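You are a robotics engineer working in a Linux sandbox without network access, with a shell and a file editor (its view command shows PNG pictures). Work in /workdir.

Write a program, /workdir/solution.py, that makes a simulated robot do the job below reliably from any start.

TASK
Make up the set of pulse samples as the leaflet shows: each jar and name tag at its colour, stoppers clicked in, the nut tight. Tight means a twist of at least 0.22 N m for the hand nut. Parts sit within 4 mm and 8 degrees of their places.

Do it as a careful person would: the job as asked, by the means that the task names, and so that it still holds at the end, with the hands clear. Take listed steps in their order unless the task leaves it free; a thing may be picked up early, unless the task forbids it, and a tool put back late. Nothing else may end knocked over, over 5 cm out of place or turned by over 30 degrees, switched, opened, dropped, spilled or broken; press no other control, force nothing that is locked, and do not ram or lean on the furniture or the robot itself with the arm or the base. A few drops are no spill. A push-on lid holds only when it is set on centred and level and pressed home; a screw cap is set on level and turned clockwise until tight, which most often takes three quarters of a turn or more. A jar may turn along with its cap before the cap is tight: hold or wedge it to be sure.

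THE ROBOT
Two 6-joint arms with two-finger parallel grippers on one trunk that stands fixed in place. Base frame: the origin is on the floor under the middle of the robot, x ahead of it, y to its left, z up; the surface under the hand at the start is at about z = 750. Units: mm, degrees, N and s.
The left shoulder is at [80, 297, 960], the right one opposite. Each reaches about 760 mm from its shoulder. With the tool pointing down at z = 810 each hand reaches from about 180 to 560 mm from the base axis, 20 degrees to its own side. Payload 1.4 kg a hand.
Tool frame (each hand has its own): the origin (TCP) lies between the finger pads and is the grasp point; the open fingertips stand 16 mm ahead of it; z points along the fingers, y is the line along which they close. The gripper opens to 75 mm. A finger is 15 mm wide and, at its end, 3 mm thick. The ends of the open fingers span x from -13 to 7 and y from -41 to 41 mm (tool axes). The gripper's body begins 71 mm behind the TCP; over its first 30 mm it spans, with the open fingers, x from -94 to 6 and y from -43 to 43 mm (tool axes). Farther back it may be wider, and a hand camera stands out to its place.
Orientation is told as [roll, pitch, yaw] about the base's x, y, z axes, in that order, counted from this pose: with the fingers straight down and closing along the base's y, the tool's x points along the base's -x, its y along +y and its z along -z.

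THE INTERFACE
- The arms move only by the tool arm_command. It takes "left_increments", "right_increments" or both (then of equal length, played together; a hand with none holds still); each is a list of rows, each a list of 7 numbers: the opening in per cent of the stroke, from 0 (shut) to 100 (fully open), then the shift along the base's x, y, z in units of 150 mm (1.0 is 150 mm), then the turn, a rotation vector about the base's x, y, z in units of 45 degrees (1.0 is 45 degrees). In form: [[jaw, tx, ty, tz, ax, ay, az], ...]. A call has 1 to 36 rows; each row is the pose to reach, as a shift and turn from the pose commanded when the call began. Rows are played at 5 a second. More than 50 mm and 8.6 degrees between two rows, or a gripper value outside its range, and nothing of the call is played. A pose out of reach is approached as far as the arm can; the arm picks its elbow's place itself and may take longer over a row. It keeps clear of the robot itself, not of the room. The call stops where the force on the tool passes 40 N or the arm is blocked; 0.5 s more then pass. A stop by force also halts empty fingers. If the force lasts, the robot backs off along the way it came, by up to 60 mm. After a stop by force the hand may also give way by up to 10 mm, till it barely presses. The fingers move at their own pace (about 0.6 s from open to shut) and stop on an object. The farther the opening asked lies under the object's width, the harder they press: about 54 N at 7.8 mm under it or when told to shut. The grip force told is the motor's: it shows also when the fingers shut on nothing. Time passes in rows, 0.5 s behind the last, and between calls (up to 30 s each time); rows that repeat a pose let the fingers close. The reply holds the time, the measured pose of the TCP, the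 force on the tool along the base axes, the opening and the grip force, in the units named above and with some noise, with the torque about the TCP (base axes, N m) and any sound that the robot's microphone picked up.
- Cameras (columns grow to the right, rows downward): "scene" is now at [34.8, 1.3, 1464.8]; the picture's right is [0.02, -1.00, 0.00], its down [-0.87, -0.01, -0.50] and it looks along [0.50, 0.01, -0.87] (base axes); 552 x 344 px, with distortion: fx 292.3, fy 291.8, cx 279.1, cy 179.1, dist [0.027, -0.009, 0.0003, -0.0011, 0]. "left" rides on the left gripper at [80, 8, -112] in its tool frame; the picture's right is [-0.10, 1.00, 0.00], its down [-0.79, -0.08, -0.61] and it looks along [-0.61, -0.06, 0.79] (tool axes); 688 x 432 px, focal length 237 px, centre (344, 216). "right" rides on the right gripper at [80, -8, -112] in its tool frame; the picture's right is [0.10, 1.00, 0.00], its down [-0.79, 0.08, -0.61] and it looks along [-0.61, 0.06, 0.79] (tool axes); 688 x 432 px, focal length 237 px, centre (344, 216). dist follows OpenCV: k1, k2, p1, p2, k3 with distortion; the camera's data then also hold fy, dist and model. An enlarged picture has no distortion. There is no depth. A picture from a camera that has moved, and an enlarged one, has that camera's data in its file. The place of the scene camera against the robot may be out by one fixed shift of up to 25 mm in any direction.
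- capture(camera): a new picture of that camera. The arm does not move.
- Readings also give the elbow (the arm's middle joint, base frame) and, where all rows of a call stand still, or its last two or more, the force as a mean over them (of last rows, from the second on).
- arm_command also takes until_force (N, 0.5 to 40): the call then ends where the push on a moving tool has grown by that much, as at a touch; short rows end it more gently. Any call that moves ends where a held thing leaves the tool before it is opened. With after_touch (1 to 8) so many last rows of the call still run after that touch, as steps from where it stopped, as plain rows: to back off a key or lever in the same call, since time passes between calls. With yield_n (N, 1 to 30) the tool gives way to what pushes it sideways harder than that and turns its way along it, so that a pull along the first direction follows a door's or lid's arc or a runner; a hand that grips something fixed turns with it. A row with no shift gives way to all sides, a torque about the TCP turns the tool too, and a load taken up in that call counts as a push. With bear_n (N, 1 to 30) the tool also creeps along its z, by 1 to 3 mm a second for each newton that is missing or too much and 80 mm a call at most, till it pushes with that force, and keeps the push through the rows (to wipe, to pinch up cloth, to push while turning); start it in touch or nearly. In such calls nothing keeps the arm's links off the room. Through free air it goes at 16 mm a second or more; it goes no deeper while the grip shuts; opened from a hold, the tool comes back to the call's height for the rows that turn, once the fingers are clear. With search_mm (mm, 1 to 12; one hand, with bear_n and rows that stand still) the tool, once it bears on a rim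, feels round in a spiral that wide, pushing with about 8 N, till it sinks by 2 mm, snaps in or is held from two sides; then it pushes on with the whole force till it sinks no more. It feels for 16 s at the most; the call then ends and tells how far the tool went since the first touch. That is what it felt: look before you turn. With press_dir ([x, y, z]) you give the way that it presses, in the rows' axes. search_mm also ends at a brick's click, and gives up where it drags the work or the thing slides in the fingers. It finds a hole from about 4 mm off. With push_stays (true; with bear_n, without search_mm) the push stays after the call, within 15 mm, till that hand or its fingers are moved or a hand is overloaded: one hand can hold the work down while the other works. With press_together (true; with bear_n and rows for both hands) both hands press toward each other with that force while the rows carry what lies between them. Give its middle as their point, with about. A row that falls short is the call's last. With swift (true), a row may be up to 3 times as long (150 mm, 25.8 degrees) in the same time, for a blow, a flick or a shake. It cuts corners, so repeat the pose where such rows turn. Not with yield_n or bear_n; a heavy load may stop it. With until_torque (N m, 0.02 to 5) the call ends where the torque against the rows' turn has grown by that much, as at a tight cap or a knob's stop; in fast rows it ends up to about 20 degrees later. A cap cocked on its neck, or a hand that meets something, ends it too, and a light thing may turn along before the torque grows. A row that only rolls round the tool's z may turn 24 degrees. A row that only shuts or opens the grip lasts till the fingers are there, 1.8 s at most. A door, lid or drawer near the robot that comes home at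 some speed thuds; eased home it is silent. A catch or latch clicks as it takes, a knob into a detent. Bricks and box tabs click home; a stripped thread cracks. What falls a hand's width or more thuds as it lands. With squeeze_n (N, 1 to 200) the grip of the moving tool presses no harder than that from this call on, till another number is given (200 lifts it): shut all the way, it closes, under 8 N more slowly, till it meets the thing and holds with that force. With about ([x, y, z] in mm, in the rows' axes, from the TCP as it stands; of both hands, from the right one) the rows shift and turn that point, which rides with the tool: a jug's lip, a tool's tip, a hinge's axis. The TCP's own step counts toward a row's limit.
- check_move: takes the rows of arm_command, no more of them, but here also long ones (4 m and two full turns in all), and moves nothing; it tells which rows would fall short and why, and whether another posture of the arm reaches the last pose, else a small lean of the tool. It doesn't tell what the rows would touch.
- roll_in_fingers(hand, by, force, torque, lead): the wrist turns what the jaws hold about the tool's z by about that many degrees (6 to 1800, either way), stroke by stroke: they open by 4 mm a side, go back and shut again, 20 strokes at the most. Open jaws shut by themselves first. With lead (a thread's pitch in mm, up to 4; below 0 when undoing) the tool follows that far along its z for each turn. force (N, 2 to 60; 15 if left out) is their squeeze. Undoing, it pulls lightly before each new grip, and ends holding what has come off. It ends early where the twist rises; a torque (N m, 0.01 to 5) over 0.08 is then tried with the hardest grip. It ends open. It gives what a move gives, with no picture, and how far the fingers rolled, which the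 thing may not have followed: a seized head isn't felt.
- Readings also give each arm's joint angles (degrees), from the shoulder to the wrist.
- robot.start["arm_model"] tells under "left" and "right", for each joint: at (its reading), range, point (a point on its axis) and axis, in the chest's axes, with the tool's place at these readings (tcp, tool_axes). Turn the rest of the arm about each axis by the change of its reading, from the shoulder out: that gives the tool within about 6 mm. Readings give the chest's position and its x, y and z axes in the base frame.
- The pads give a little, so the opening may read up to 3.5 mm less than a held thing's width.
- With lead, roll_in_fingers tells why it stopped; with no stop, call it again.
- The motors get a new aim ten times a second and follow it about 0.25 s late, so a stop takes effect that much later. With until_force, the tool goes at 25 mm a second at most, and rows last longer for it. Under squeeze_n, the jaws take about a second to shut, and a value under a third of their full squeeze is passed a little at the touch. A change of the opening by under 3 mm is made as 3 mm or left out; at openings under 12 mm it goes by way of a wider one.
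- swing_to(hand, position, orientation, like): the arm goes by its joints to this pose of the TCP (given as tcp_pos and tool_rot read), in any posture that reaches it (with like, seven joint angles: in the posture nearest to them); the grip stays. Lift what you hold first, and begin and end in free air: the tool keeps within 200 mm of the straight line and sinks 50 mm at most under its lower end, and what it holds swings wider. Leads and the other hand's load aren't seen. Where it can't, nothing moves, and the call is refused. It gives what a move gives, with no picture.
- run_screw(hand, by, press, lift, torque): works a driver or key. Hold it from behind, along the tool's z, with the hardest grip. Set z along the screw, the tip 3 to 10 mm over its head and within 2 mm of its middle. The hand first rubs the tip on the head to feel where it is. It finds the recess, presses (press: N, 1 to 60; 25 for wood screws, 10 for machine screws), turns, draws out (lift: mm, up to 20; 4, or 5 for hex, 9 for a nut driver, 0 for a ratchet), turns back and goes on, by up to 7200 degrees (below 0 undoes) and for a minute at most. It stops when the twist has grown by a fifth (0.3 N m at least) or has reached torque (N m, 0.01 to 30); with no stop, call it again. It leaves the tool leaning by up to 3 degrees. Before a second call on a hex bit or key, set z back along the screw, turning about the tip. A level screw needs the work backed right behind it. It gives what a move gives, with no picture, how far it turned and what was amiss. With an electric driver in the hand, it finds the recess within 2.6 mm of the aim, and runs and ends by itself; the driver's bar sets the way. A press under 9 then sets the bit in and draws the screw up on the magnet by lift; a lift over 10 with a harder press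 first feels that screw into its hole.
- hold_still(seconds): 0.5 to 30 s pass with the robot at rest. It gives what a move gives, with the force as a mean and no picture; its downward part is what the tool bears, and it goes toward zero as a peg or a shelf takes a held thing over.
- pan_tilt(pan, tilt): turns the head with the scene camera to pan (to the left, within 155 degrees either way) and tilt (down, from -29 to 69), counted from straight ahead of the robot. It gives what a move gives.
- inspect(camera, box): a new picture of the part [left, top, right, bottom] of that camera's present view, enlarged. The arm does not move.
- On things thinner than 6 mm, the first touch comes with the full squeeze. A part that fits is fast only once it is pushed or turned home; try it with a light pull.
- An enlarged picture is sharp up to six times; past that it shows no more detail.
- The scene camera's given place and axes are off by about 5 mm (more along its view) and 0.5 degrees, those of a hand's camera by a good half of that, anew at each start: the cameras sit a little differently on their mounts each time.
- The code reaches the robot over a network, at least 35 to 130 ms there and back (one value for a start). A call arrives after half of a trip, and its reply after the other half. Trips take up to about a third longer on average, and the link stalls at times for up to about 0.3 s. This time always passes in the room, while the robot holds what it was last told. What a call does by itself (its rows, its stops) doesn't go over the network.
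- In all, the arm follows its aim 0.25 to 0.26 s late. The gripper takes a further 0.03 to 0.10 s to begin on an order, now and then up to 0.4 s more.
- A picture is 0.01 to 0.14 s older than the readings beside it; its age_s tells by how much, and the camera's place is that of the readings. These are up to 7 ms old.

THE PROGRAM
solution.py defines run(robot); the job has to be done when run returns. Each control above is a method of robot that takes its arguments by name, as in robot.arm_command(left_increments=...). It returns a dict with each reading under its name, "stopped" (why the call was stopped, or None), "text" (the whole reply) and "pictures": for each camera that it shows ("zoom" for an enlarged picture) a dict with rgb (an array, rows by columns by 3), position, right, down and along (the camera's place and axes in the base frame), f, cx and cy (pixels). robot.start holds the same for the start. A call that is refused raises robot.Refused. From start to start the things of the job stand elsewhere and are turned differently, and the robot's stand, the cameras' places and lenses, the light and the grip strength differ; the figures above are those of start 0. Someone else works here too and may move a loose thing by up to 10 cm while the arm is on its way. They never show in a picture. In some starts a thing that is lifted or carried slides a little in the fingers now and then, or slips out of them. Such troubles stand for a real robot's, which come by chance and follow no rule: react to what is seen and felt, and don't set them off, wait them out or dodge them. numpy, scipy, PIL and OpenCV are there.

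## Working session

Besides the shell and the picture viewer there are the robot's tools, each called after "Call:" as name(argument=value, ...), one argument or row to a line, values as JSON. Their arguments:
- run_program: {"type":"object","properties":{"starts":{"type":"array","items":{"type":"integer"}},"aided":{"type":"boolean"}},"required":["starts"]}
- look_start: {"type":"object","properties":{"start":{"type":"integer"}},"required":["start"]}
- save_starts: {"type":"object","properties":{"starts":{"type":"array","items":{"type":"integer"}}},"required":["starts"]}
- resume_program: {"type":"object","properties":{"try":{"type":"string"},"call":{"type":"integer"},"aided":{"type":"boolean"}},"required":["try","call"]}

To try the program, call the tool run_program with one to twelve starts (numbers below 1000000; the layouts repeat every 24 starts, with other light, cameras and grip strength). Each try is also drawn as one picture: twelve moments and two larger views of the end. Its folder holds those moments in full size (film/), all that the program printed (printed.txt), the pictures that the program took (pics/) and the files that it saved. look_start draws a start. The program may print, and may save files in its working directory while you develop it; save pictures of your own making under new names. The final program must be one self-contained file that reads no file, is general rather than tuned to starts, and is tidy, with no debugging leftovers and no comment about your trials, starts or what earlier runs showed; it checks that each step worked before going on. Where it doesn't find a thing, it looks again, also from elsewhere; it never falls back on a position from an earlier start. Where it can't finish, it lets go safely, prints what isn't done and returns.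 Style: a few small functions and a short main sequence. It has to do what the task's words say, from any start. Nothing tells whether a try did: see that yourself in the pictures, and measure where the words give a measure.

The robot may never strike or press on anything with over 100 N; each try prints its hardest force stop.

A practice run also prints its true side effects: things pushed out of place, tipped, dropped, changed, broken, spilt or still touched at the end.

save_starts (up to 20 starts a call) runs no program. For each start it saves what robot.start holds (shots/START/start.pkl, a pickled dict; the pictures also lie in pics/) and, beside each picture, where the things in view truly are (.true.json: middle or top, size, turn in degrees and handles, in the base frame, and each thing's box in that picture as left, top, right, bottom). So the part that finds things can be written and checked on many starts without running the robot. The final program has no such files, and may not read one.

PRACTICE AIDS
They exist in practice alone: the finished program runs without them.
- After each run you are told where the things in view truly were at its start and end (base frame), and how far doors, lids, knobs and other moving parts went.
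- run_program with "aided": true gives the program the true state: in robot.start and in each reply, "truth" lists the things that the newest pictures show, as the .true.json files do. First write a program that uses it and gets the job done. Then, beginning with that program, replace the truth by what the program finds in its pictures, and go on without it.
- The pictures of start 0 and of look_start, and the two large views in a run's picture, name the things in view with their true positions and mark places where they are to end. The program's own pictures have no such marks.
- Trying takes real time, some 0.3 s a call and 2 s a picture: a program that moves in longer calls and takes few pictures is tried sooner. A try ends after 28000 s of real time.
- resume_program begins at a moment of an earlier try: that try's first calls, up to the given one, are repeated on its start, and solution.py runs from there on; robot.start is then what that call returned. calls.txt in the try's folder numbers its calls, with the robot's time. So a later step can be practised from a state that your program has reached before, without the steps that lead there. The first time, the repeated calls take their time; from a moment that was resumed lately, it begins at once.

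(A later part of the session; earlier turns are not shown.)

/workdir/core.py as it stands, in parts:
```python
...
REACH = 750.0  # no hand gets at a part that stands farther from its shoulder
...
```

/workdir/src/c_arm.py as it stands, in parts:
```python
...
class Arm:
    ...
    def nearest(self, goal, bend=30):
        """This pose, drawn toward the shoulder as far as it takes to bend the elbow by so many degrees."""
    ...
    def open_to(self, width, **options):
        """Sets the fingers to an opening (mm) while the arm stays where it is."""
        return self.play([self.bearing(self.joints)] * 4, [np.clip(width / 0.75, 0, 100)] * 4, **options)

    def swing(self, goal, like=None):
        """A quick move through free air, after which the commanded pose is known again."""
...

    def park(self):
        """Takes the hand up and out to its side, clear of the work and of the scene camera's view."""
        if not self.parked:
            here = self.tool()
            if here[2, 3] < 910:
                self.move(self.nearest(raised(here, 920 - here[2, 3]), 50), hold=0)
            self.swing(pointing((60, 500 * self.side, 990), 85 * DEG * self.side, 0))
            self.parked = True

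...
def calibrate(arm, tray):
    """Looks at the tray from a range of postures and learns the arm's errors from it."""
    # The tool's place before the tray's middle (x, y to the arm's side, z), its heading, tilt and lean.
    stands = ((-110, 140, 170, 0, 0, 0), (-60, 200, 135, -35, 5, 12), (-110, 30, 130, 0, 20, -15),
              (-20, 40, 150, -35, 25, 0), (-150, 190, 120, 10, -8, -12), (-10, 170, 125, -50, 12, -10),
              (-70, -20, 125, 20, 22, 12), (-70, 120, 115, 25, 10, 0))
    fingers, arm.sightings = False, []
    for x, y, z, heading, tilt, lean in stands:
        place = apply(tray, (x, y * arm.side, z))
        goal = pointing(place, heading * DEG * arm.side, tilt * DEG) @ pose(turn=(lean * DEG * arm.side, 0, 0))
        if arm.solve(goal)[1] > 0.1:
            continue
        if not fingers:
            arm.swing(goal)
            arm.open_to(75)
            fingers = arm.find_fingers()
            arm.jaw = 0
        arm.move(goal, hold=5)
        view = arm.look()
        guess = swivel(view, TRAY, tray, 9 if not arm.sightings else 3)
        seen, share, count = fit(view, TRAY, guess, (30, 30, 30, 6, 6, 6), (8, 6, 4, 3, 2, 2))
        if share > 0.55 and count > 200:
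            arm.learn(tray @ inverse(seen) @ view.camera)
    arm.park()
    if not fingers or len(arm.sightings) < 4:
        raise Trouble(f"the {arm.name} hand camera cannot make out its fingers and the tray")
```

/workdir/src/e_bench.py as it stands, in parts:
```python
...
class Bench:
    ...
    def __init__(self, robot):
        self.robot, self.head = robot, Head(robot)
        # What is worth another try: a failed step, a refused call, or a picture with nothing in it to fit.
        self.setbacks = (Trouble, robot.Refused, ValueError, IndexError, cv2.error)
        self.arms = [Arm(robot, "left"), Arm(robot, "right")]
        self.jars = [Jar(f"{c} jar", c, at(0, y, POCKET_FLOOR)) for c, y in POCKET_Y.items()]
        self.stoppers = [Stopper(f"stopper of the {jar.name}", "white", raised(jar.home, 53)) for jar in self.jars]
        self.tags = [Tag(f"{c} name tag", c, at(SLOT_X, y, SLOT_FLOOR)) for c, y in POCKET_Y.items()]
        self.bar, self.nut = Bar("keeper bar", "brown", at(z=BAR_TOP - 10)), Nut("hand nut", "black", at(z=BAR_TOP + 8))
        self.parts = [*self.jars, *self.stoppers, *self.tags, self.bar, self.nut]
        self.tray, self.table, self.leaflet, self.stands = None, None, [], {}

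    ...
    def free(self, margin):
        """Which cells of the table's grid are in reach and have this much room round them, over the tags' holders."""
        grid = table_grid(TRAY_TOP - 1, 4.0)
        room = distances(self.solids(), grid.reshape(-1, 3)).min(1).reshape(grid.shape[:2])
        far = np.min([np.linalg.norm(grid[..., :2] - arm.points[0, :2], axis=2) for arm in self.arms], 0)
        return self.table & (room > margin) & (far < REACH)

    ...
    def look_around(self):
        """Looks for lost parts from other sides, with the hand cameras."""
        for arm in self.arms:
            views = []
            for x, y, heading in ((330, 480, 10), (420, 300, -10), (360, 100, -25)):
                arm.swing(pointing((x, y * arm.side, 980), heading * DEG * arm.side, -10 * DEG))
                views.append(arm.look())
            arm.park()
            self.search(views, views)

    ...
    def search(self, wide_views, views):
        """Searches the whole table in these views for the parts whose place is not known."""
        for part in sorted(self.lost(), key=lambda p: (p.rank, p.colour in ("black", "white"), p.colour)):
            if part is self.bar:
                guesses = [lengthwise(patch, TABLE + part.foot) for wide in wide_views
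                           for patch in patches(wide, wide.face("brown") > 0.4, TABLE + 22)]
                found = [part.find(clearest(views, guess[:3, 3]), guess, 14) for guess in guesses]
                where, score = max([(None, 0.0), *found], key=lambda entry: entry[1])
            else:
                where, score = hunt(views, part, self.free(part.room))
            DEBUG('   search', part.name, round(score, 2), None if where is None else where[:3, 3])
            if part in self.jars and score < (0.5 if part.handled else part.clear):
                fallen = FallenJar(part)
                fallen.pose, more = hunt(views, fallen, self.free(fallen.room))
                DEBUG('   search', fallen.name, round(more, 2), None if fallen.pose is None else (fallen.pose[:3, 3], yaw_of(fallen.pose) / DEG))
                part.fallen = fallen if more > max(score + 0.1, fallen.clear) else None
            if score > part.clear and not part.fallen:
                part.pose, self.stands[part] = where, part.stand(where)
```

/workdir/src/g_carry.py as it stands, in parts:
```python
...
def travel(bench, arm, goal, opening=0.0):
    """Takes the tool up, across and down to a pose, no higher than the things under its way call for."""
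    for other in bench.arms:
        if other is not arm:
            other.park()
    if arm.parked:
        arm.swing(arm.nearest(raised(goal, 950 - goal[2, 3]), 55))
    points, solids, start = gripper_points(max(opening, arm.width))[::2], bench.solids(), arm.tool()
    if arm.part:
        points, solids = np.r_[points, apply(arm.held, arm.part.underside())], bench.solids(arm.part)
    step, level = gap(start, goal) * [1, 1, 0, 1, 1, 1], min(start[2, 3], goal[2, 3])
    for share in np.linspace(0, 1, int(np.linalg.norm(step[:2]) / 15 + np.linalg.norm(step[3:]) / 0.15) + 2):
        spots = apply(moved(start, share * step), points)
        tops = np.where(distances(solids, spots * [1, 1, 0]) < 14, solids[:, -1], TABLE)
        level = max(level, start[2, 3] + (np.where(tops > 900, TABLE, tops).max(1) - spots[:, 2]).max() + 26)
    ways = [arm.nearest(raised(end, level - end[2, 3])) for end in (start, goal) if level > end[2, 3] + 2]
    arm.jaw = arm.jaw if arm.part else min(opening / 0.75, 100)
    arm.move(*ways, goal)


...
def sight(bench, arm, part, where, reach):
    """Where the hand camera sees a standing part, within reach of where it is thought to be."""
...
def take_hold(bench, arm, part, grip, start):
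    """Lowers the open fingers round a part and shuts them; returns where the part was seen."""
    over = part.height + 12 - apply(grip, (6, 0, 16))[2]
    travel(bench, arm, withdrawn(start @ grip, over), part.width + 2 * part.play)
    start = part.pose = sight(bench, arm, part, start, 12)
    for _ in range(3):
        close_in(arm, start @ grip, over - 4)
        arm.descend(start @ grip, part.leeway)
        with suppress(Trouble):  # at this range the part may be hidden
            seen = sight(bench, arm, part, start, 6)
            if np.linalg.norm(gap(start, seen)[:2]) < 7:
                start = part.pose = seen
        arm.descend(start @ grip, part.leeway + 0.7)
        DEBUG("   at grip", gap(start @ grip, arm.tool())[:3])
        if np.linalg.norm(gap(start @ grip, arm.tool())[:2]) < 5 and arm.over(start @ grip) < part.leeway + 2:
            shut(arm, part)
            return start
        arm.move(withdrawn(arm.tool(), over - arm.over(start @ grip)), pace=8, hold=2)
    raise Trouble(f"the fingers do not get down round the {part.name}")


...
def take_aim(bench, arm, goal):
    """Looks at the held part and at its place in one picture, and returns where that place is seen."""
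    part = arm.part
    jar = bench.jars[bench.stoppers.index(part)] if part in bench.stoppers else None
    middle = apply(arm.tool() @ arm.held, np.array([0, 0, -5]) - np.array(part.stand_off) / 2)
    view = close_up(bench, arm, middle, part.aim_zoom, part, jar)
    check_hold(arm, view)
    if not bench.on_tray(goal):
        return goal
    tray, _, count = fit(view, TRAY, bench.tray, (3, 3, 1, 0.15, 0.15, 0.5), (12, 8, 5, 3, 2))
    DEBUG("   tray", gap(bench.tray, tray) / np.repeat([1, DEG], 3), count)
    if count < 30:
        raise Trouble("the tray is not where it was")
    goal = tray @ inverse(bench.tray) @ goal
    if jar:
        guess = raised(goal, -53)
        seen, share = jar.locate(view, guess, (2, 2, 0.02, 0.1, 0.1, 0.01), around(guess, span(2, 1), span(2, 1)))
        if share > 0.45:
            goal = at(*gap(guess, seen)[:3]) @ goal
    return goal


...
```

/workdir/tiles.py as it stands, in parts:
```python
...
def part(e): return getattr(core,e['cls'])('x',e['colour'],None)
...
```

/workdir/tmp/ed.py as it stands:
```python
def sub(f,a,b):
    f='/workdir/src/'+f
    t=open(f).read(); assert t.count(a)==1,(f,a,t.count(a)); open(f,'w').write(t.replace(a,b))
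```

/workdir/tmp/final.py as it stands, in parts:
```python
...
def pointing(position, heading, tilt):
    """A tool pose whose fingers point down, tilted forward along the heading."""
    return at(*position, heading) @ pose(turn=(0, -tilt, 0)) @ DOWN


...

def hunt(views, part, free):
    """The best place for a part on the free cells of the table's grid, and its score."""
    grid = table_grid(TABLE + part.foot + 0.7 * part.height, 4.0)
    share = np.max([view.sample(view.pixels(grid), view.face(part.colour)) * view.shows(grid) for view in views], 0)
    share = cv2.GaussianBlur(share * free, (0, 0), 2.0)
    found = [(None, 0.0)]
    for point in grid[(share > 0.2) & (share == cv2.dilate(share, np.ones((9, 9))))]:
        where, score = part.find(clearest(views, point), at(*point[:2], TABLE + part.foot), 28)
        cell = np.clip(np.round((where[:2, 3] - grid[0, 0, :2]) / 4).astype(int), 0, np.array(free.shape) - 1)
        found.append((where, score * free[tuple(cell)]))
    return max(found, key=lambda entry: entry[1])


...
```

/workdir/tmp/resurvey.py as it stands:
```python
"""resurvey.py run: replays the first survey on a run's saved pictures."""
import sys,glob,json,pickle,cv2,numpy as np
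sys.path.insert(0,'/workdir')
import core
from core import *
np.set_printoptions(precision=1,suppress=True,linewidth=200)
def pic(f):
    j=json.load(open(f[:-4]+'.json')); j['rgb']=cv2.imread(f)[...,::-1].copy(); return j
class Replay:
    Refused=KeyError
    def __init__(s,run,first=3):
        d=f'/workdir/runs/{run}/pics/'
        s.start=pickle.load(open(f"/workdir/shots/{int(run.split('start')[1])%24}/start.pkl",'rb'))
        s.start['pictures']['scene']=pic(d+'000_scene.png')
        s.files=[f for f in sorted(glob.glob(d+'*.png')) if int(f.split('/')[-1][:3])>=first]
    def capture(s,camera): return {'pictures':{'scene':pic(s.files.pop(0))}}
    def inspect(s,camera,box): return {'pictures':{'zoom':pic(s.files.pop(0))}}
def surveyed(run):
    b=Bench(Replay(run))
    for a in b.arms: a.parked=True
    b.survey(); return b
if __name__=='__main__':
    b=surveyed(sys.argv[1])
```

View /workdir/tmp/hid.png

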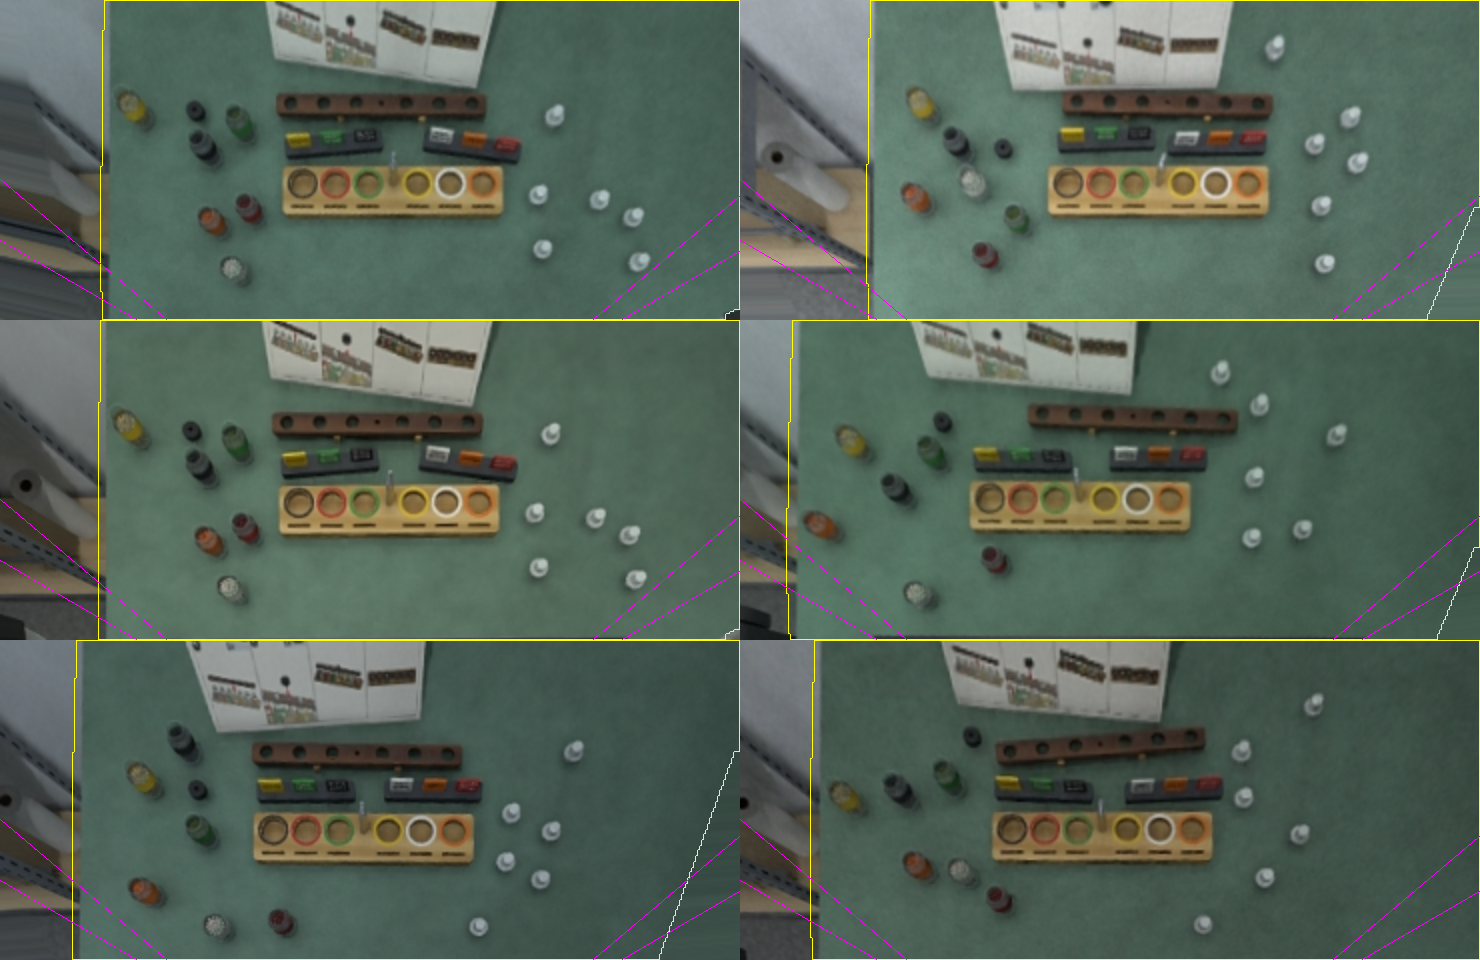

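```bash
cd /workdir/tmp; cat ed.py; cat > e50.py <<'E'
from ed import sub
sub('../src/d_scene.py','''def hunt(views, part, free):
    """The best place for a part on the free cells of the table's grid, and its score."""''','''def hunt(views, part, free, missed):
    """The best place for a part on the free cells of the table's grid, and its score.

    A place at which a hand has looked in vain is taken only for want of another.
    """''')
sub('../src/d_scene.py','''        found.append((where, score * free[tuple(cell)]))''','''        trust = 0.1 ** sum(np.linalg.norm(where[:2, 3] - place) < 25 for place in missed)
        found.append((where, min(score, part.clear + (score - part.clear) * trust) * free[tuple(cell)]))''')
sub('../src/e_bench.py','''self.leaflet, self.stands = None, None, [], {}''','''self.leaflet, self.stands, self.missed = None, None, [], {}, []''')
sub('../src/e_bench.py','''hunt(views, part, self.free(part.room))''','''hunt(views, part, self.free(part.room), self.missed)''')
sub('../src/e_bench.py','''hunt(views, fallen, self.free(fallen.room))''','''hunt(views, fallen, self.free(fallen.room), self.missed)''')
sub('../src/e_bench.py','''        far = np.min([np.linalg.norm(grid[..., :2] - arm.points[0, :2], axis=2) for arm in self.arms], 0)
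        return self.table & (room > margin) & (far < REACH)''','''        rays = np.array([grid[..., :2] - arm.points[0, :2] for arm in self.arms])
        lengths = np.linalg.norm(rays, axis=-1)
        ahead = (lengths < REACH) & (rays[..., 0] > 0.42 * lengths)  # farther to the side stands the parked arm
        return self.table & (room > margin) & ahead.any(0)''')
sub('../src/g_carry.py','''    start = part.pose = sight(bench, arm, part, start, 12)
''','''    try:
        start = part.pose = sight(bench, arm, part, start, 12)
    except Trouble:
        bench.missed.append(start[:2, 3])
        raise
''')
sub('../src/g_carry.py','if count < 30:','if count < 20:')
sub('../src/c_arm.py','''    def park(self):''','''    def fly(self, goal):
        """Swings to a pose; where the robot finds no way there, by way of the air before the shoulder."""
        try:
            self.swing(goal)
        except self.robot.Refused:
            self.swing(pointing((330, 300 * self.side, 980), 0, 0))
            self.swing(goal)

    def park(self):''')
sub('../src/c_arm.py','self.swing(pointing((60, 500','self.fly(pointing((60, 500')
sub('../src/c_arm.py','''            arm.swing(goal)
            arm.open_to(75)''','''            arm.fly(goal)
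            arm.open_to(75)''')
sub('../src/g_carry.py','arm.swing(arm.nearest(','arm.fly(arm.nearest(')
sub('../src/e_bench.py','arm.swing(pointing((x,','arm.fly(pointing((x,')
E
python3 e50.py; cd ..; ./build.sh; python3 tmp/resurvey.py 049_start230; cat tmp/sol_full.py; cat build.sh final.py
```

```text
def sub(f,a,b):
    f='/workdir/src/'+f
    t=open(f).read(); assert t.count(a)==1,(f,a,t.count(a)); open(f,'w').write(t.replace(a,b))
   search keeper bar 0.74 [621.9  -4.7 764. ]
   search green name tag 0.94 [551.1  93.4 754. ]
   search orange name tag 0.97 [ 546.6 -189.7  754. ]
   search red name tag 0.99 [ 537.2 -255.3  754. ]
   search yellow name tag 0.97 [545.9 158.9 754. ]
   search black name tag 0.6 [556.6  27.9 754. ]
   search white name tag 0.93 [ 555.8 -124.5  754. ]
   search stopper of the black jar 0.96 [ 400.5 -518.1  750. ]
   search stopper of the red jar 0.96 [ 335.6 -333.8  750. ]
   search stopper of the green jar 0.96 [ 606.9 -358.7  750. ]
   search stopper of the yellow jar 0.96 [ 310.4 -530.3  750. ]
   search stopper of the white jar 0.95 [ 436.3 -449.6  750. ]
   search stopper of the orange jar 0.95 [ 446.1 -325.4  750. ]
   search green jar 0.69 [574.3 274.5 750. ]
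   search orange jar 0.64 [379.9 328.2 750. ]
   search red jar 0.66 [404.5 255.4 750. ]
   search yellow jar 0.72 [606.4 486.3 750. ]
   search black jar 0.56 [526.  344.8 750. ]
   search white jar 0.49 [284.9 285.6 750. ]
   search hand nut 0.81 [617.4 375.  750. ]
import sys; sys.path.insert(0,'/workdir')
from dev import full as run
#!/bin/bash
cd /workdir; cat src/*.py > core.py
"""Builds the self-contained solution from src/ (drops the DEBUG lines)."""
import glob,re,sys
text="\n\n\n".join(open(f).read().strip("\n") for f in sorted(glob.glob('src/*.py')))+"\n"
text=text.replace('def DEBUG(*a):\n    print(*a)\n\n\n','')
text="".join(l for l in text.splitlines(True) if not l.strip().startswith('DEBUG('))
text=text.replace(" as trouble:\n        arm.failures",":\n        arm.failures")
text=re.sub(r"\n+(# -{20})",r"\n\n\n\1",text)
assert 'DEBUG' not in text
open(sys.argv[1],'w').write(text)
compile(text,'s','exec')
print(len(text.splitlines()),'lines; longest',max(map(len,text.splitlines())))
```

```bash
cd /workdir; for n in "black name tag" "white jar" "hand nut" "black jar 0" "keeper bar" "white name tag"; do echo "$n: $(for f in runs/0[2-4]*/log.txt; do grep -m1 "search $n" $f | grep -o ' [01]\.[0-9]*' | head -1; done | sort | head -12 | tr '\n' ' ')"; done; ./build.sh; python3 final.py solution.py; cp solution.py tmp/final_050.py
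```

```text
black name tag:  0.6  0.6  0.61  0.61  0.61  0.63  0.63  0.65  0.67  0.68  0.68  0.69 
white jar:  0.4  0.4  0.42  0.43  0.44  0.44  0.45  0.45  0.45  0.45  0.46  0.46 
hand nut:  0.48  0.67  0.69  0.71  0.72  0.73  0.73  0.73  0.75  0.75  0.76  0.76 
black jar 0:  0.53  0.54  0.54  0.54  0.55  0.55  0.56  0.56  0.56  0.56  0.56  0.56 
keeper bar:  0.7  0.71  0.72  0.72  0.73  0.73  0.73  0.73  0.74  0.74  0.74  0.74 
white name tag:  0.7  0.75  0.77  0.77  0.77  0.8  0.8  0.8  0.8  0.8  0.81  0.82 
1617 lines; longest 120
```

Call:
run_program(
  starts=[254,261,248,243,257,240],
)

```text
start 254: the program ran to its end; ended at 1502 s after 628 calls; force stops 0; side effects: none; picture: runs/050_start254/film.png
truly, at the start (base frame, mm): black sample jar middle [523.0, 353.0, 781.0], turned 178.0 degrees; black name tag middle [553.0, 35.0, 772.0], turned -85.0 degrees; red sample jar middle [401.0, 264.0, 781.0], turned 145.0 degrees; red name tag middle [533.0, -248.0, 772.0], turned -98.0 degrees; green sample jar middle [572.0, 283.0, 781.0], turned 166.0 degrees; green name tag middle [548.0, 101.0, 772.0], turned -85.0 degrees; yellow sample jar middle [604.0, 495.0, 781.0], turned 165.0 degrees; yellow name tag middle [543.0, 166.0, 772.0], turned -85.0 degrees; white sample jar middle [281.0, 294.0, 781.0], turned 68.0 degrees; white name tag middle [552.0, -117.0, 772.0], turned -98.0 degrees; orange sample jar middle [376.0, 336.0, 781.0], turned -178.0 degrees; orange name tag middle [543.0, -183.0, 772.0], turned -98.0 degrees; keeper bar middle [619.0, 3.0, 769.0], turned -90.0 degrees; small stopper middle [330.0, -325.0, 765.0], turned 122.0 degrees; small stopper middle [304.0, -521.0, 765.0], turned -43.0 degrees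; small stopper middle [441.0, -317.0, 765.0], turned -25.0 degrees
truly, at the end (base frame, mm): black sample jar middle [462.0, 162.0, 789.0], turned 167.0 degrees; black name tag middle [415.0, 162.0, 776.0], turned -90.0 degrees; red sample jar middle [460.0, 95.0, 789.0], turned 124.0 degrees; red name tag middle [415.0, 96.0, 776.0], turned -90.0 degrees; green sample jar middle [461.0, 29.0, 789.0], turned 89.0 degrees; green name tag middle [415.0, 30.0, 776.0], turned -90.0 degrees; yellow sample jar middle [460.0, -70.0, 789.0], turned 118.0 degrees; yellow name tag middle [415.0, -70.0, 776.0], turned -90.0 degrees; white sample jar middle [460.0, -136.0, 789.0], turned 60.0 degrees; white name tag middle [414.0, -136.0, 776.0], turned -90.0 degrees; orange sample jar middle [460.0, -202.0, 789.0], turned 86.0 degrees; orange name tag middle [414.0, -202.0, 776.0], turned -90.0 degrees; keeper bar middle [461.0, -20.0, 829.0], turned -90.0 degrees; small stopper middle [460.0, -202.0, 826.0], turned 157.0 degrees; small stopper middle [460.0, -136.0, 826.0], turned 38.0 degrees; small stopper middle [460.0, -70.0, 826.0], turned 8.0 degrees
The set is made up; the wrist read 0.53 N m against the nut.

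start 261: the program ran to its end; ended at 1523 s after 643 calls; force stops 0; side effects: none; picture: runs/050_start261/film.png
truly, at the start (base frame, mm): black sample jar middle [530.0, 330.0, 781.0], turned 132.0 degrees; black name tag middle [557.0, -31.0, 772.0], turned -88.0 degrees; red sample jar middle [308.0, 272.0, 781.0], turned -17.0 degrees; red name tag middle [547.0, -257.0, 772.0], turned -89.0 degrees; green sample jar middle [380.0, 211.0, 781.0], turned 4.0 degrees; green name tag middle [555.0, 35.0, 772.0], turned -88.0 degrees; yellow sample jar middle [609.0, 402.0, 781.0], turned -60.0 degrees; yellow name tag middle [553.0, 101.0, 772.0], turned -88.0 degrees; white sample jar middle [452.0, 299.0, 781.0], turned -169.0 degrees; white name tag middle [546.0, -125.0, 772.0], turned -89.0 degrees; orange sample jar middle [423.0, 411.0, 781.0], turned -95.0 degrees; orange name tag middle [546.0, -191.0, 772.0], turned -89.0 degrees; keeper bar middle [620.0, -88.0, 769.0], turned -91.0 degrees; small stopper middle [544.0, -390.0, 765.0], turned -49.0 degrees; small stopper middle [301.0, -410.0, 765.0], turned -68.0 degrees; small stopper middle [418.0, -403.0, 765.0], turned 35.0 degrees
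truly, at the end (base frame, mm): black sample jar middle [460.0, 112.0, 789.0], turned 67.0 degrees; black name tag middle [415.0, 112.0, 776.0], turned -90.0 degrees; red sample jar middle [460.0, 46.0, 789.0], turned -43.0 degrees; red name tag middle [415.0, 46.0, 776.0], turned -90.0 degrees; green sample jar middle [460.0, -20.0, 789.0], turned -51.0 degrees; green name tag middle [414.0, -20.0, 776.0], turned -90.0 degrees; yellow sample jar middle [461.0, -120.0, 789.0], turned -119.0 degrees; yellow name tag middle [414.0, -120.0, 776.0], turned -90.0 degrees; white sample jar middle [461.0, -187.0, 789.0], turned 89.0 degrees; white name tag middle [414.0, -186.0, 776.0], turned -91.0 degrees; orange sample jar middle [459.0, -252.0, 789.0], turned 152.0 degrees; orange name tag middle [414.0, -252.0, 776.0], turned -90.0 degrees; keeper bar middle [460.0, -71.0, 829.0], turned -91.0 degrees; small stopper middle [460.0, -20.0, 826.0], turned -3.0 degrees; small stopper middle [459.0, -252.0, 826.0], turned -7.0 degrees; small stopper middle [461.0, -187.0, 826.0], turned 67.0 degrees
Setback: the black jar is not where it was
The set is made up; the wrist read 0.52 N m against the nut.

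start 248: the program ran to its end; ended at 1551 s after 620 calls; force stops 0; side effects: none; picture: runs/050_start248/film.png
truly, at the start (base frame, mm): black sample jar middle [469.0, 442.0, 781.0], turned -71.0 degrees; black name tag middle [543.0, 133.0, 772.0], turned -90.0 degrees; red sample jar middle [329.0, 247.0, 781.0], turned -93.0 degrees; red name tag middle [547.0, -144.0, 772.0], turned -90.0 degrees; green sample jar middle [542.0, 373.0, 781.0], turned -169.0 degrees; green name tag middle [544.0, 199.0, 772.0], turned -90.0 degrees; yellow sample jar middle [564.0, 532.0, 781.0], turned -58.0 degrees; yellow name tag middle [544.0, 265.0, 772.0], turned -90.0 degrees; white sample jar middle [261.0, 397.0, 781.0], turned 42.0 degrees; white name tag middle [547.0, -12.0, 772.0], turned -90.0 degrees; orange sample jar middle [397.0, 592.0, 781.0], turned 42.0 degrees; orange name tag middle [547.0, -78.0, 772.0], turned -90.0 degrees; keeper bar middle [625.0, -26.0, 769.0], turned -91.0 degrees; small stopper middle [387.0, -270.0, 765.0], turned 1.0 degrees; small stopper middle [404.0, -373.0, 765.0], turned 168.0 degrees; small stopper middle [509.0, -275.0, 765.0], turned -23.0 degrees
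truly, at the end (base frame, mm): black sample jar middle [459.0, 263.0, 789.0], turned -51.0 degrees; black name tag middle [414.0, 262.0, 776.0], turned -90.0 degrees; red sample jar middle [461.0, 195.0, 789.0], turned -97.0 degrees; red name tag middle [414.0, 196.0, 776.0], turned -90.0 degrees; green sample jar middle [461.0, 130.0, 789.0], turned 113.0 degrees; green name tag middle [414.0, 130.0, 776.0], turned -90.0 degrees; yellow sample jar middle [460.0, 29.0, 789.0], turned -151.0 degrees; yellow name tag middle [414.0, 30.0, 776.0], turned -90.0 degrees; white sample jar middle [459.0, -35.0, 789.0], turned -71.0 degrees; white name tag middle [414.0, -36.0, 776.0], turned -91.0 degrees; orange sample jar middle [461.0, -103.0, 789.0], turned -62.0 degrees; orange name tag middle [414.0, -103.0, 776.0], turned -90.0 degrees; keeper bar middle [459.0, 81.0, 829.0], turned -90.0 degrees; small stopper middle [461.0, -103.0, 826.0], turned 23.0 degrees; small stopper middle [459.0, -35.0, 826.0], turned -145.0 degrees; small stopper middle [460.0, 29.0, 826.0], turned 14.0 degrees
The set is made up; the wrist read 0.54 N m against the nut.

start 243: the program ran to its end; ended at 503 s after 271 calls; force stops 0; side effects: none; picture: runs/050_start243/film.png
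truly, at the start (base frame, mm): black sample jar middle [504.0, 417.0, 781.0], turned 171.0 degrees; black name tag middle [556.0, 69.0, 772.0], turned -84.0 degrees; red sample jar middle [297.0, 254.0, 781.0], turned 33.0 degrees; red name tag middle [543.0, -185.0, 772.0], turned -91.0 degrees; green sample jar middle [480.0, 343.0, 781.0], turned -167.0 degrees; green name tag middle [550.0, 135.0, 772.0], turned -84.0 degrees; yellow name tag middle [543.0, 201.0, 772.0], turned -84.0 degrees; white sample jar middle [391.0, 414.0, 781.0], turned -23.0 degrees; white name tag middle [545.0, -53.0, 772.0], turned -91.0 degrees; orange sample jar middle [302.0, 422.0, 781.0], turned 147.0 degrees; orange name tag middle [544.0, -119.0, 772.0], turned -91.0 degrees; keeper bar middle [654.0, 25.0, 769.0], turned -92.0 degrees; small stopper middle [401.0, -238.0, 765.0], turned 11.0 degrees; small stopper middle [404.0, -422.0, 765.0], turned -85.0 degrees; small stopper middle [485.0, -330.0, 765.0], turned 67.0 degrees; small stopper middle [530.0, -462.0, 765.0], turned 119.0 degrees
truly, at the end (base frame, mm): black sample jar middle [461.0, 212.0, 789.0], turned 143.0 degrees; black name tag middle [556.0, 69.0, 772.0], turned -84.0 degrees; red sample jar middle [461.0, 145.0, 789.0], turned 54.0 degrees; red name tag middle [543.0, -185.0, 772.0], turned -91.0 degrees; green sample jar middle [218.0, 312.0, 773.0], turned 175.0 degrees; green name tag middle [550.0, 135.0, 772.0], turned -84.0 degrees; yellow sample jar middle [460.0, -21.0, 789.0], turned -173.0 degrees; yellow name tag middle [543.0, 201.0, 772.0], turned -84.0 degrees; white sample jar middle [461.0, -87.0, 789.0], turned -86.0 degrees; white name tag middle [545.0, -53.0, 772.0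], turned -91.0 degrees; orange sample jar middle [461.0, -153.0, 789.0], turned 22.0 degrees; orange name tag middle [544.0, -119.0, 772.0], turned -91.0 degrees; keeper bar middle [654.0, 25.0, 769.0], turned -92.0 degrees; small stopper middle [401.0, -238.0, 765.0], turned 11.0 degrees; small stopper middle [404.0, -422.0, 765.0], turned -85.0 degrees; small stopper middle [485.0, -330.0, 765.0], turned 67.0 degrees
Setback: a move of the left arm fell short: stopped in row 6 (left hand): the held thing left the tool; the commanded pose is now the measured one
Setback: a move of the left arm fell short: stopped in row 5 (left hand): the held thing left the tool; the commanded pose is now the measured one
Setback: not found or not in reach: green jar
Setback: it found no way there; nothing moved
Setback: it found no way there; nothing moved
Setback: it found no way there; nothing moved
Setback: it found no way there; nothing moved
Not done: green jar, stopper of the black jar, stopper of the red jar, stopper of the green jar, stopper of the yellow jar, stopper of the white jar, stopper of the orange jar, black name tag, red name tag, green name tag, yellow name tag, white name tag, orange name tag, keeper bar, hand nut, tightening the nut

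start 257: the program ran to its end; ended at 1386 s after 580 calls; force stops 0; side effects: none; picture: runs/050_start257/film.png
truly, at the start (base frame, mm): black sample jar middle [540.0, 369.0, 781.0], turned -179.0 degrees; black name tag middle [554.0, 36.0, 772.0], turned -84.0 degrees; red sample jar middle [274.0, 146.0, 781.0], turned 158.0 degrees; red name tag middle [539.0, -239.0, 772.0], turned -90.0 degrees; green sample jar middle [536.0, 265.0, 781.0], turned -69.0 degrees; green name tag middle [546.0, 102.0, 772.0], turned -84.0 degrees; yellow sample jar middle [380.0, 498.0, 781.0], turned 140.0 degrees; yellow name tag middle [539.0, 167.0, 772.0], turned -84.0 degrees; white sample jar middle [362.0, 291.0, 781.0], turned -168.0 degrees; white name tag middle [538.0, -107.0, 772.0], turned -90.0 degrees; orange sample jar middle [389.0, 418.0, 781.0], turned -76.0 degrees; orange name tag middle [539.0, -173.0, 772.0], turned -90.0 degrees; keeper bar middle [652.0, 6.0, 769.0], turned -94.0 degrees; small stopper middle [377.0, -309.0, 765.0], turned -37.0 degrees; small stopper middle [321.0, -432.0, 765.0], turned 179.0 degrees; small stopper middle [447.0, -350.0, 765.0], turned 85.0 degrees
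truly, at the end (base frame, mm): black sample jar middle [461.0, 162.0, 789.0], turned 168.0 degrees; black name tag middle [415.0, 163.0, 776.0], turned -90.0 degrees; red sample jar middle [460.0, 96.0, 789.0], turned -164.0 degrees; red name tag middle [415.0, 96.0, 776.0], turned -90.0 degrees; green sample jar middle [460.0, 30.0, 789.0], turned -144.0 degrees; green name tag middle [415.0, 31.0, 776.0], turned -90.0 degrees; yellow sample jar middle [461.0, -70.0, 789.0], turned 47.0 degrees; yellow name tag middle [415.0, -69.0, 776.0], turned -90.0 degrees; white sample jar middle [461.0, -137.0, 789.0], turned 147.0 degrees; white name tag middle [415.0, -136.0, 776.0], turned -90.0 degrees; orange sample jar middle [460.0, -202.0, 789.0], turned 175.0 degrees; orange name tag middle [414.0, -201.0, 776.0], turned -90.0 degrees; keeper bar middle [461.0, -20.0, 829.0], turned -90.0 degrees; small stopper middle [461.0, -137.0, 826.0], turned -12.0 degrees; small stopper middle [460.0, -202.0, 826.0], turned -124.0 degrees; small stopper middle [461.0, -70.0, 826.0], turned 123.0 degrees
Setback: the stopper of the black jar is not where it was
The set is made up; the wrist read 0.53 N m against the nut.

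start 240: the program ran to its end; ended at 1574 s after 663 calls; force stops 0; side effects: none; picture: runs/050_start240/film.png
truly, at the start (base frame, mm): black sample jar middle [562.0, 396.0, 781.0], turned -13.0 degrees; black name tag middle [535.0, 73.0, 772.0], turned -100.0 degrees; red sample jar middle [294.0, 300.0, 781.0], turned 163.0 degrees; red name tag middle [543.0, -168.0, 772.0], turned -86.0 degrees; green sample jar middle [560.0, 317.0, 781.0], turned -130.0 degrees; green name tag middle [546.0, 138.0, 772.0], turned -100.0 degrees; yellow sample jar middle [604.0, 558.0, 781.0], turned 9.0 degrees; yellow name tag middle [557.0, 203.0, 772.0], turned -100.0 degrees; white sample jar middle [454.0, 320.0, 781.0], turned -173.0 degrees; white name tag middle [533.0, -36.0, 772.0], turned -86.0 degrees; orange sample jar middle [395.0, 412.0, 781.0], turned -101.0 degrees; orange name tag middle [538.0, -102.0, 772.0], turned -86.0 degrees; keeper bar middle [621.0, 18.0, 769.0], turned -90.0 degrees; small stopper middle [404.0, -270.0, 765.0], turned 65.0 degrees; small stopper middle [408.0, -339.0, 765.0], turned 80.0 degrees; small stopper middle [481.0, -323.0, 765.0], turned 33.0 degrees
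truly, at the end (base frame, mm): black sample jar middle [461.0, 212.0, 789.0], turned -37.0 degrees; black name tag middle [414.0, 211.0, 776.0], turned -91.0 degrees; red sample jar middle [461.0, 146.0, 789.0], turned -160.0 degrees; red name tag middle [414.0, 146.0, 776.0], turned -90.0 degrees; green sample jar middle [461.0, 80.0, 789.0], turned 154.0 degrees; green name tag middle [415.0, 80.0, 776.0], turned -90.0 degrees; yellow sample jar middle [461.0, -21.0, 789.0], turned -102.0 degrees; yellow name tag middle [414.0, -20.0, 776.0], turned -90.0 degrees; white sample jar middle [461.0, -87.0, 789.0], turned 139.0 degrees; white name tag middle [414.0, -87.0, 776.0], turned -91.0 degrees; orange sample jar middle [460.0, -153.0, 789.0], turned 155.0 degrees; orange name tag middle [414.0, -153.0, 776.0], turned -90.0 degrees; keeper bar middle [461.0, 30.0, 829.0], turned -90.0 degrees; small stopper middle [460.0, -153.0, 826.0], turned 80.0 degrees; small stopper middle [461.0, -87.0, 826.0], turned 115.0 degrees; small stopper middle [461.0, -21.0, 826.0], turned 72.0 degrees
Setback: the orange jar is not where it was
Setback: the bar tips in the fingers
The set is made up; the wrist read 0.56 N m against the nut.
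```

View /workdir/runs/050_start243/film.png

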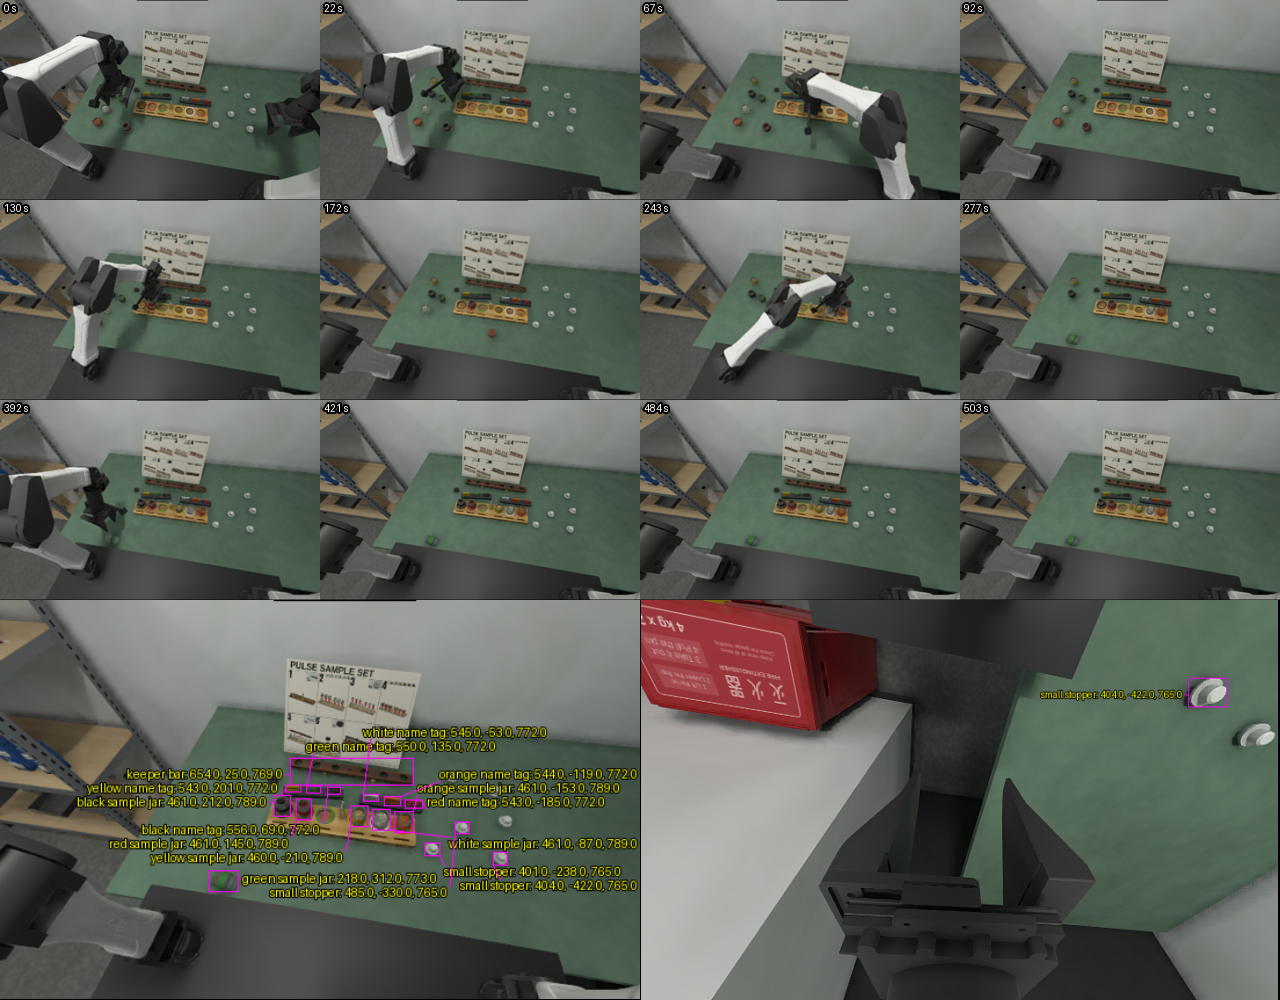

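```bash
cd /workdir; tail -120 runs/050_start243/calls.txt | awk '{printf "%s:%s:%s ", $1,$2,$4}'; echo; ls runs/050_start243/pics | grep png | tail -70 | tr '\n' ' '
```

```text
144:277.0:inspect 145:277.2:capture 146:277.3:inspect 147:277.4:inspect 148:277.5:inspect 149:277.6:inspect 150:277.7:inspect 151:277.8:inspect 152:284.8:swing_to 153:287.9:arm_command 154:288.0:inspect 155:289.3:arm_command 156:291.9:arm_command 157:292.0:inspect 158:293.5:arm_command 159:294.9:arm_command 160:299.6:arm_command 161:299.7:inspect 162:304.1:arm_command 163:308.6:arm_command 164:313.0:arm_command 165:317.4:arm_command 166:319.8:arm_command 167:322.0:arm_command 168:323.4:arm_command 169:325.4:arm_command 170:325.5:inspect 171:331.9:arm_command 172:332.1:inspect 173:333.4:arm_command 174:336.0:arm_command 175:340.4:arm_command 176:342.8:arm_command 177:345.2:arm_command 178:345.3:inspect 179:346.8:arm_command 180:348.3:arm_command 181:356.2:arm_command 182:360.0:arm_command 183:360.1:inspect 184:364.8:arm_command 185:369.2:arm_command 186:371.6:arm_command 187:373.8:arm_command 188:375.2:arm_command 189:377.2:arm_command 190:377.3:inspect 191:392.2:arm_command 192:395.2:arm_command 193:395.3:inspect 194:398.4:arm_command 195:398.5:inspect 196:400.1:arm_command 197:401.6:arm_command 198:402.4:swing_to 199:403.8:arm_command 200:406.1:arm_command 201:407.5:arm_command 202:409.2:swing_to 203:409.3:capture 204:409.4:inspect 205:409.6:capture 206:409.7:inspect 207:409.8:inspect 208:409.9:inspect 209:410.1:inspect 210:410.2:inspect 211:410.4:inspect 212:420.7:capture 213:420.9:inspect 214:421.1:capture 215:421.2:inspect 216:421.3:inspect 217:421.4:inspect 218:421.5:inspect 219:421.6:inspect 220:421.7:inspect 221:436.3:swing_to 222:437.8:arm_command 223:440.0:arm_command 224:441.9:swing_to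 225:441.9:capture 226:442.1:inspect 227:442.3:capture 228:442.4:inspect 229:442.5:inspect 230:442.6:inspect 231:442.7:inspect 232:442.8:inspect 233:442.9:inspect 234:456.7:swing_to 235:458.2:arm_command 236:460.5:arm_command 237:462.3:swing_to 238:462.4:capture 239:462.7:inspect 240:462.9:capture 241:463.0:inspect 242:463.1:inspect 243:463.2:inspect 244:463.3:inspect 245:463.4:inspect 246:463.5:inspect 247:477.9:swing_to 248:479.4:arm_command 249:481.6:arm_command 250:483.5:swing_to 251:483.6:capture 252:483.7:inspect 253:483.9:capture 254:484.0:inspect 255:484.1:inspect 256:484.2:inspect 257:484.3:inspect 258:484.4:inspect 259:484.5:inspect 260:497.8:swing_to 261:499.3:arm_command 262:501.5:arm_command 263:503.3:swing_to 
138_zoom.png 141_zoom.png 147_zoom.png 156_zoom.png 160_zoom.png 162_zoom.png 171_scene.png 172_zoom.png 173_scene.png 174_zoom.png 175_zoom.png 176_zoom.png 177_zoom.png 178_zoom.png 179_zoom.png 182_zoom.png 186_zoom.png 190_zoom.png 201_zoom.png 203_zoom.png 210_zoom.png 215_zoom.png 223_zoom.png 227_zoom.png 229_zoom.png 237_scene.png 238_zoom.png 239_scene.png 240_zoom.png 241_zoom.png 242_zoom.png 243_zoom.png 244_zoom.png 245_zoom.png 246_scene.png 247_zoom.png 248_scene.png 249_zoom.png 250_zoom.png 251_zoom.png 252_zoom.png 253_zoom.png 254_zoom.png 261_scene.png 262_zoom.png 263_scene.png 264_zoom.png 265_zoom.png 266_zoom.png 267_zoom.png 268_zoom.png 269_zoom.png 276_scene.png 277_zoom.png 278_scene.png 279_zoom.png 280_zoom.png 281_zoom.png 282_zoom.png 283_zoom.png 284_zoom.png 291_scene.png 292_zoom.png 293_scene.png 294_zoom.png 295_zoom.png 296_zoom.png 297_zoom.png 298_zoom.png 299_zoom.png 
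```

```bash
cd /workdir; cp tmp/sol_full.py solution.py
```

```text
(no output)
```

Call:
run_program(
  starts=[243],
)

```text
start 243: the program ran to its end; ended at 1438 s after 604 calls; force stops 0; side effects: none; picture: runs/051_start243/film.png
truly, at the start (base frame, mm): black sample jar middle [504.0, 417.0, 781.0], turned 171.0 degrees; black name tag middle [556.0, 69.0, 772.0], turned -84.0 degrees; red sample jar middle [297.0, 254.0, 781.0], turned 33.0 degrees; red name tag middle [543.0, -185.0, 772.0], turned -91.0 degrees; green sample jar middle [480.0, 343.0, 781.0], turned -167.0 degrees; green name tag middle [550.0, 135.0, 772.0], turned -84.0 degrees; yellow name tag middle [543.0, 201.0, 772.0], turned -84.0 degrees; white sample jar middle [391.0, 414.0, 781.0], turned -23.0 degrees; white name tag middle [545.0, -53.0, 772.0], turned -91.0 degrees; orange sample jar middle [302.0, 422.0, 781.0], turned 147.0 degrees; orange name tag middle [544.0, -119.0, 772.0], turned -91.0 degrees; keeper bar middle [654.0, 25.0, 769.0], turned -92.0 degrees; small stopper middle [401.0, -238.0, 765.0], turned 11.0 degrees; small stopper middle [404.0, -422.0, 765.0], turned -85.0 degrees; small stopper middle [485.0, -330.0, 765.0], turned 67.0 degrees; small stopper middle [530.0, -462.0, 765.0], turned 119.0 degrees
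truly, at the end (base frame, mm): black sample jar middle [461.0, 213.0, 789.0], turned -161.0 degrees; black name tag middle [414.0, 212.0, 776.0], turned -90.0 degrees; red sample jar middle [460.0, 146.0, 789.0], turned 36.0 degrees; red name tag middle [414.0, 146.0, 776.0], turned -90.0 degrees; green sample jar middle [461.0, 80.0, 789.0], turned 113.0 degrees; green name tag middle [414.0, 81.0, 776.0], turned -90.0 degrees; yellow sample jar middle [460.0, -20.0, 789.0], turned -171.0 degrees; yellow name tag middle [414.0, -19.0, 776.0], turned -90.0 degrees; white sample jar middle [458.0, -86.0, 789.0], turned -87.0 degrees; white name tag middle [414.0, -86.0, 776.0], turned -90.0 degrees; orange sample jar middle [460.0, -153.0, 789.0], turned 22.0 degrees; orange name tag middle [413.0, -152.0, 776.0], turned -90.0 degrees; keeper bar middle [459.0, 31.0, 829.0], turned -90.0 degrees; small stopper middle [460.0, -153.0, 826.0], turned 21.0 degrees; small stopper middle [458.0, -86.0, 826.0], turned -36.0 degrees; small stopper middle [460.0, -20.0, 826.0], turned 107.0 degrees
Setback: a move of the left arm fell short: stopped in row 6 (left hand): the held thing left the tool; the commanded pose is now the measured one
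The set is made up; the wrist read 0.59 N m against the nut.
real 3090s calls 604
```

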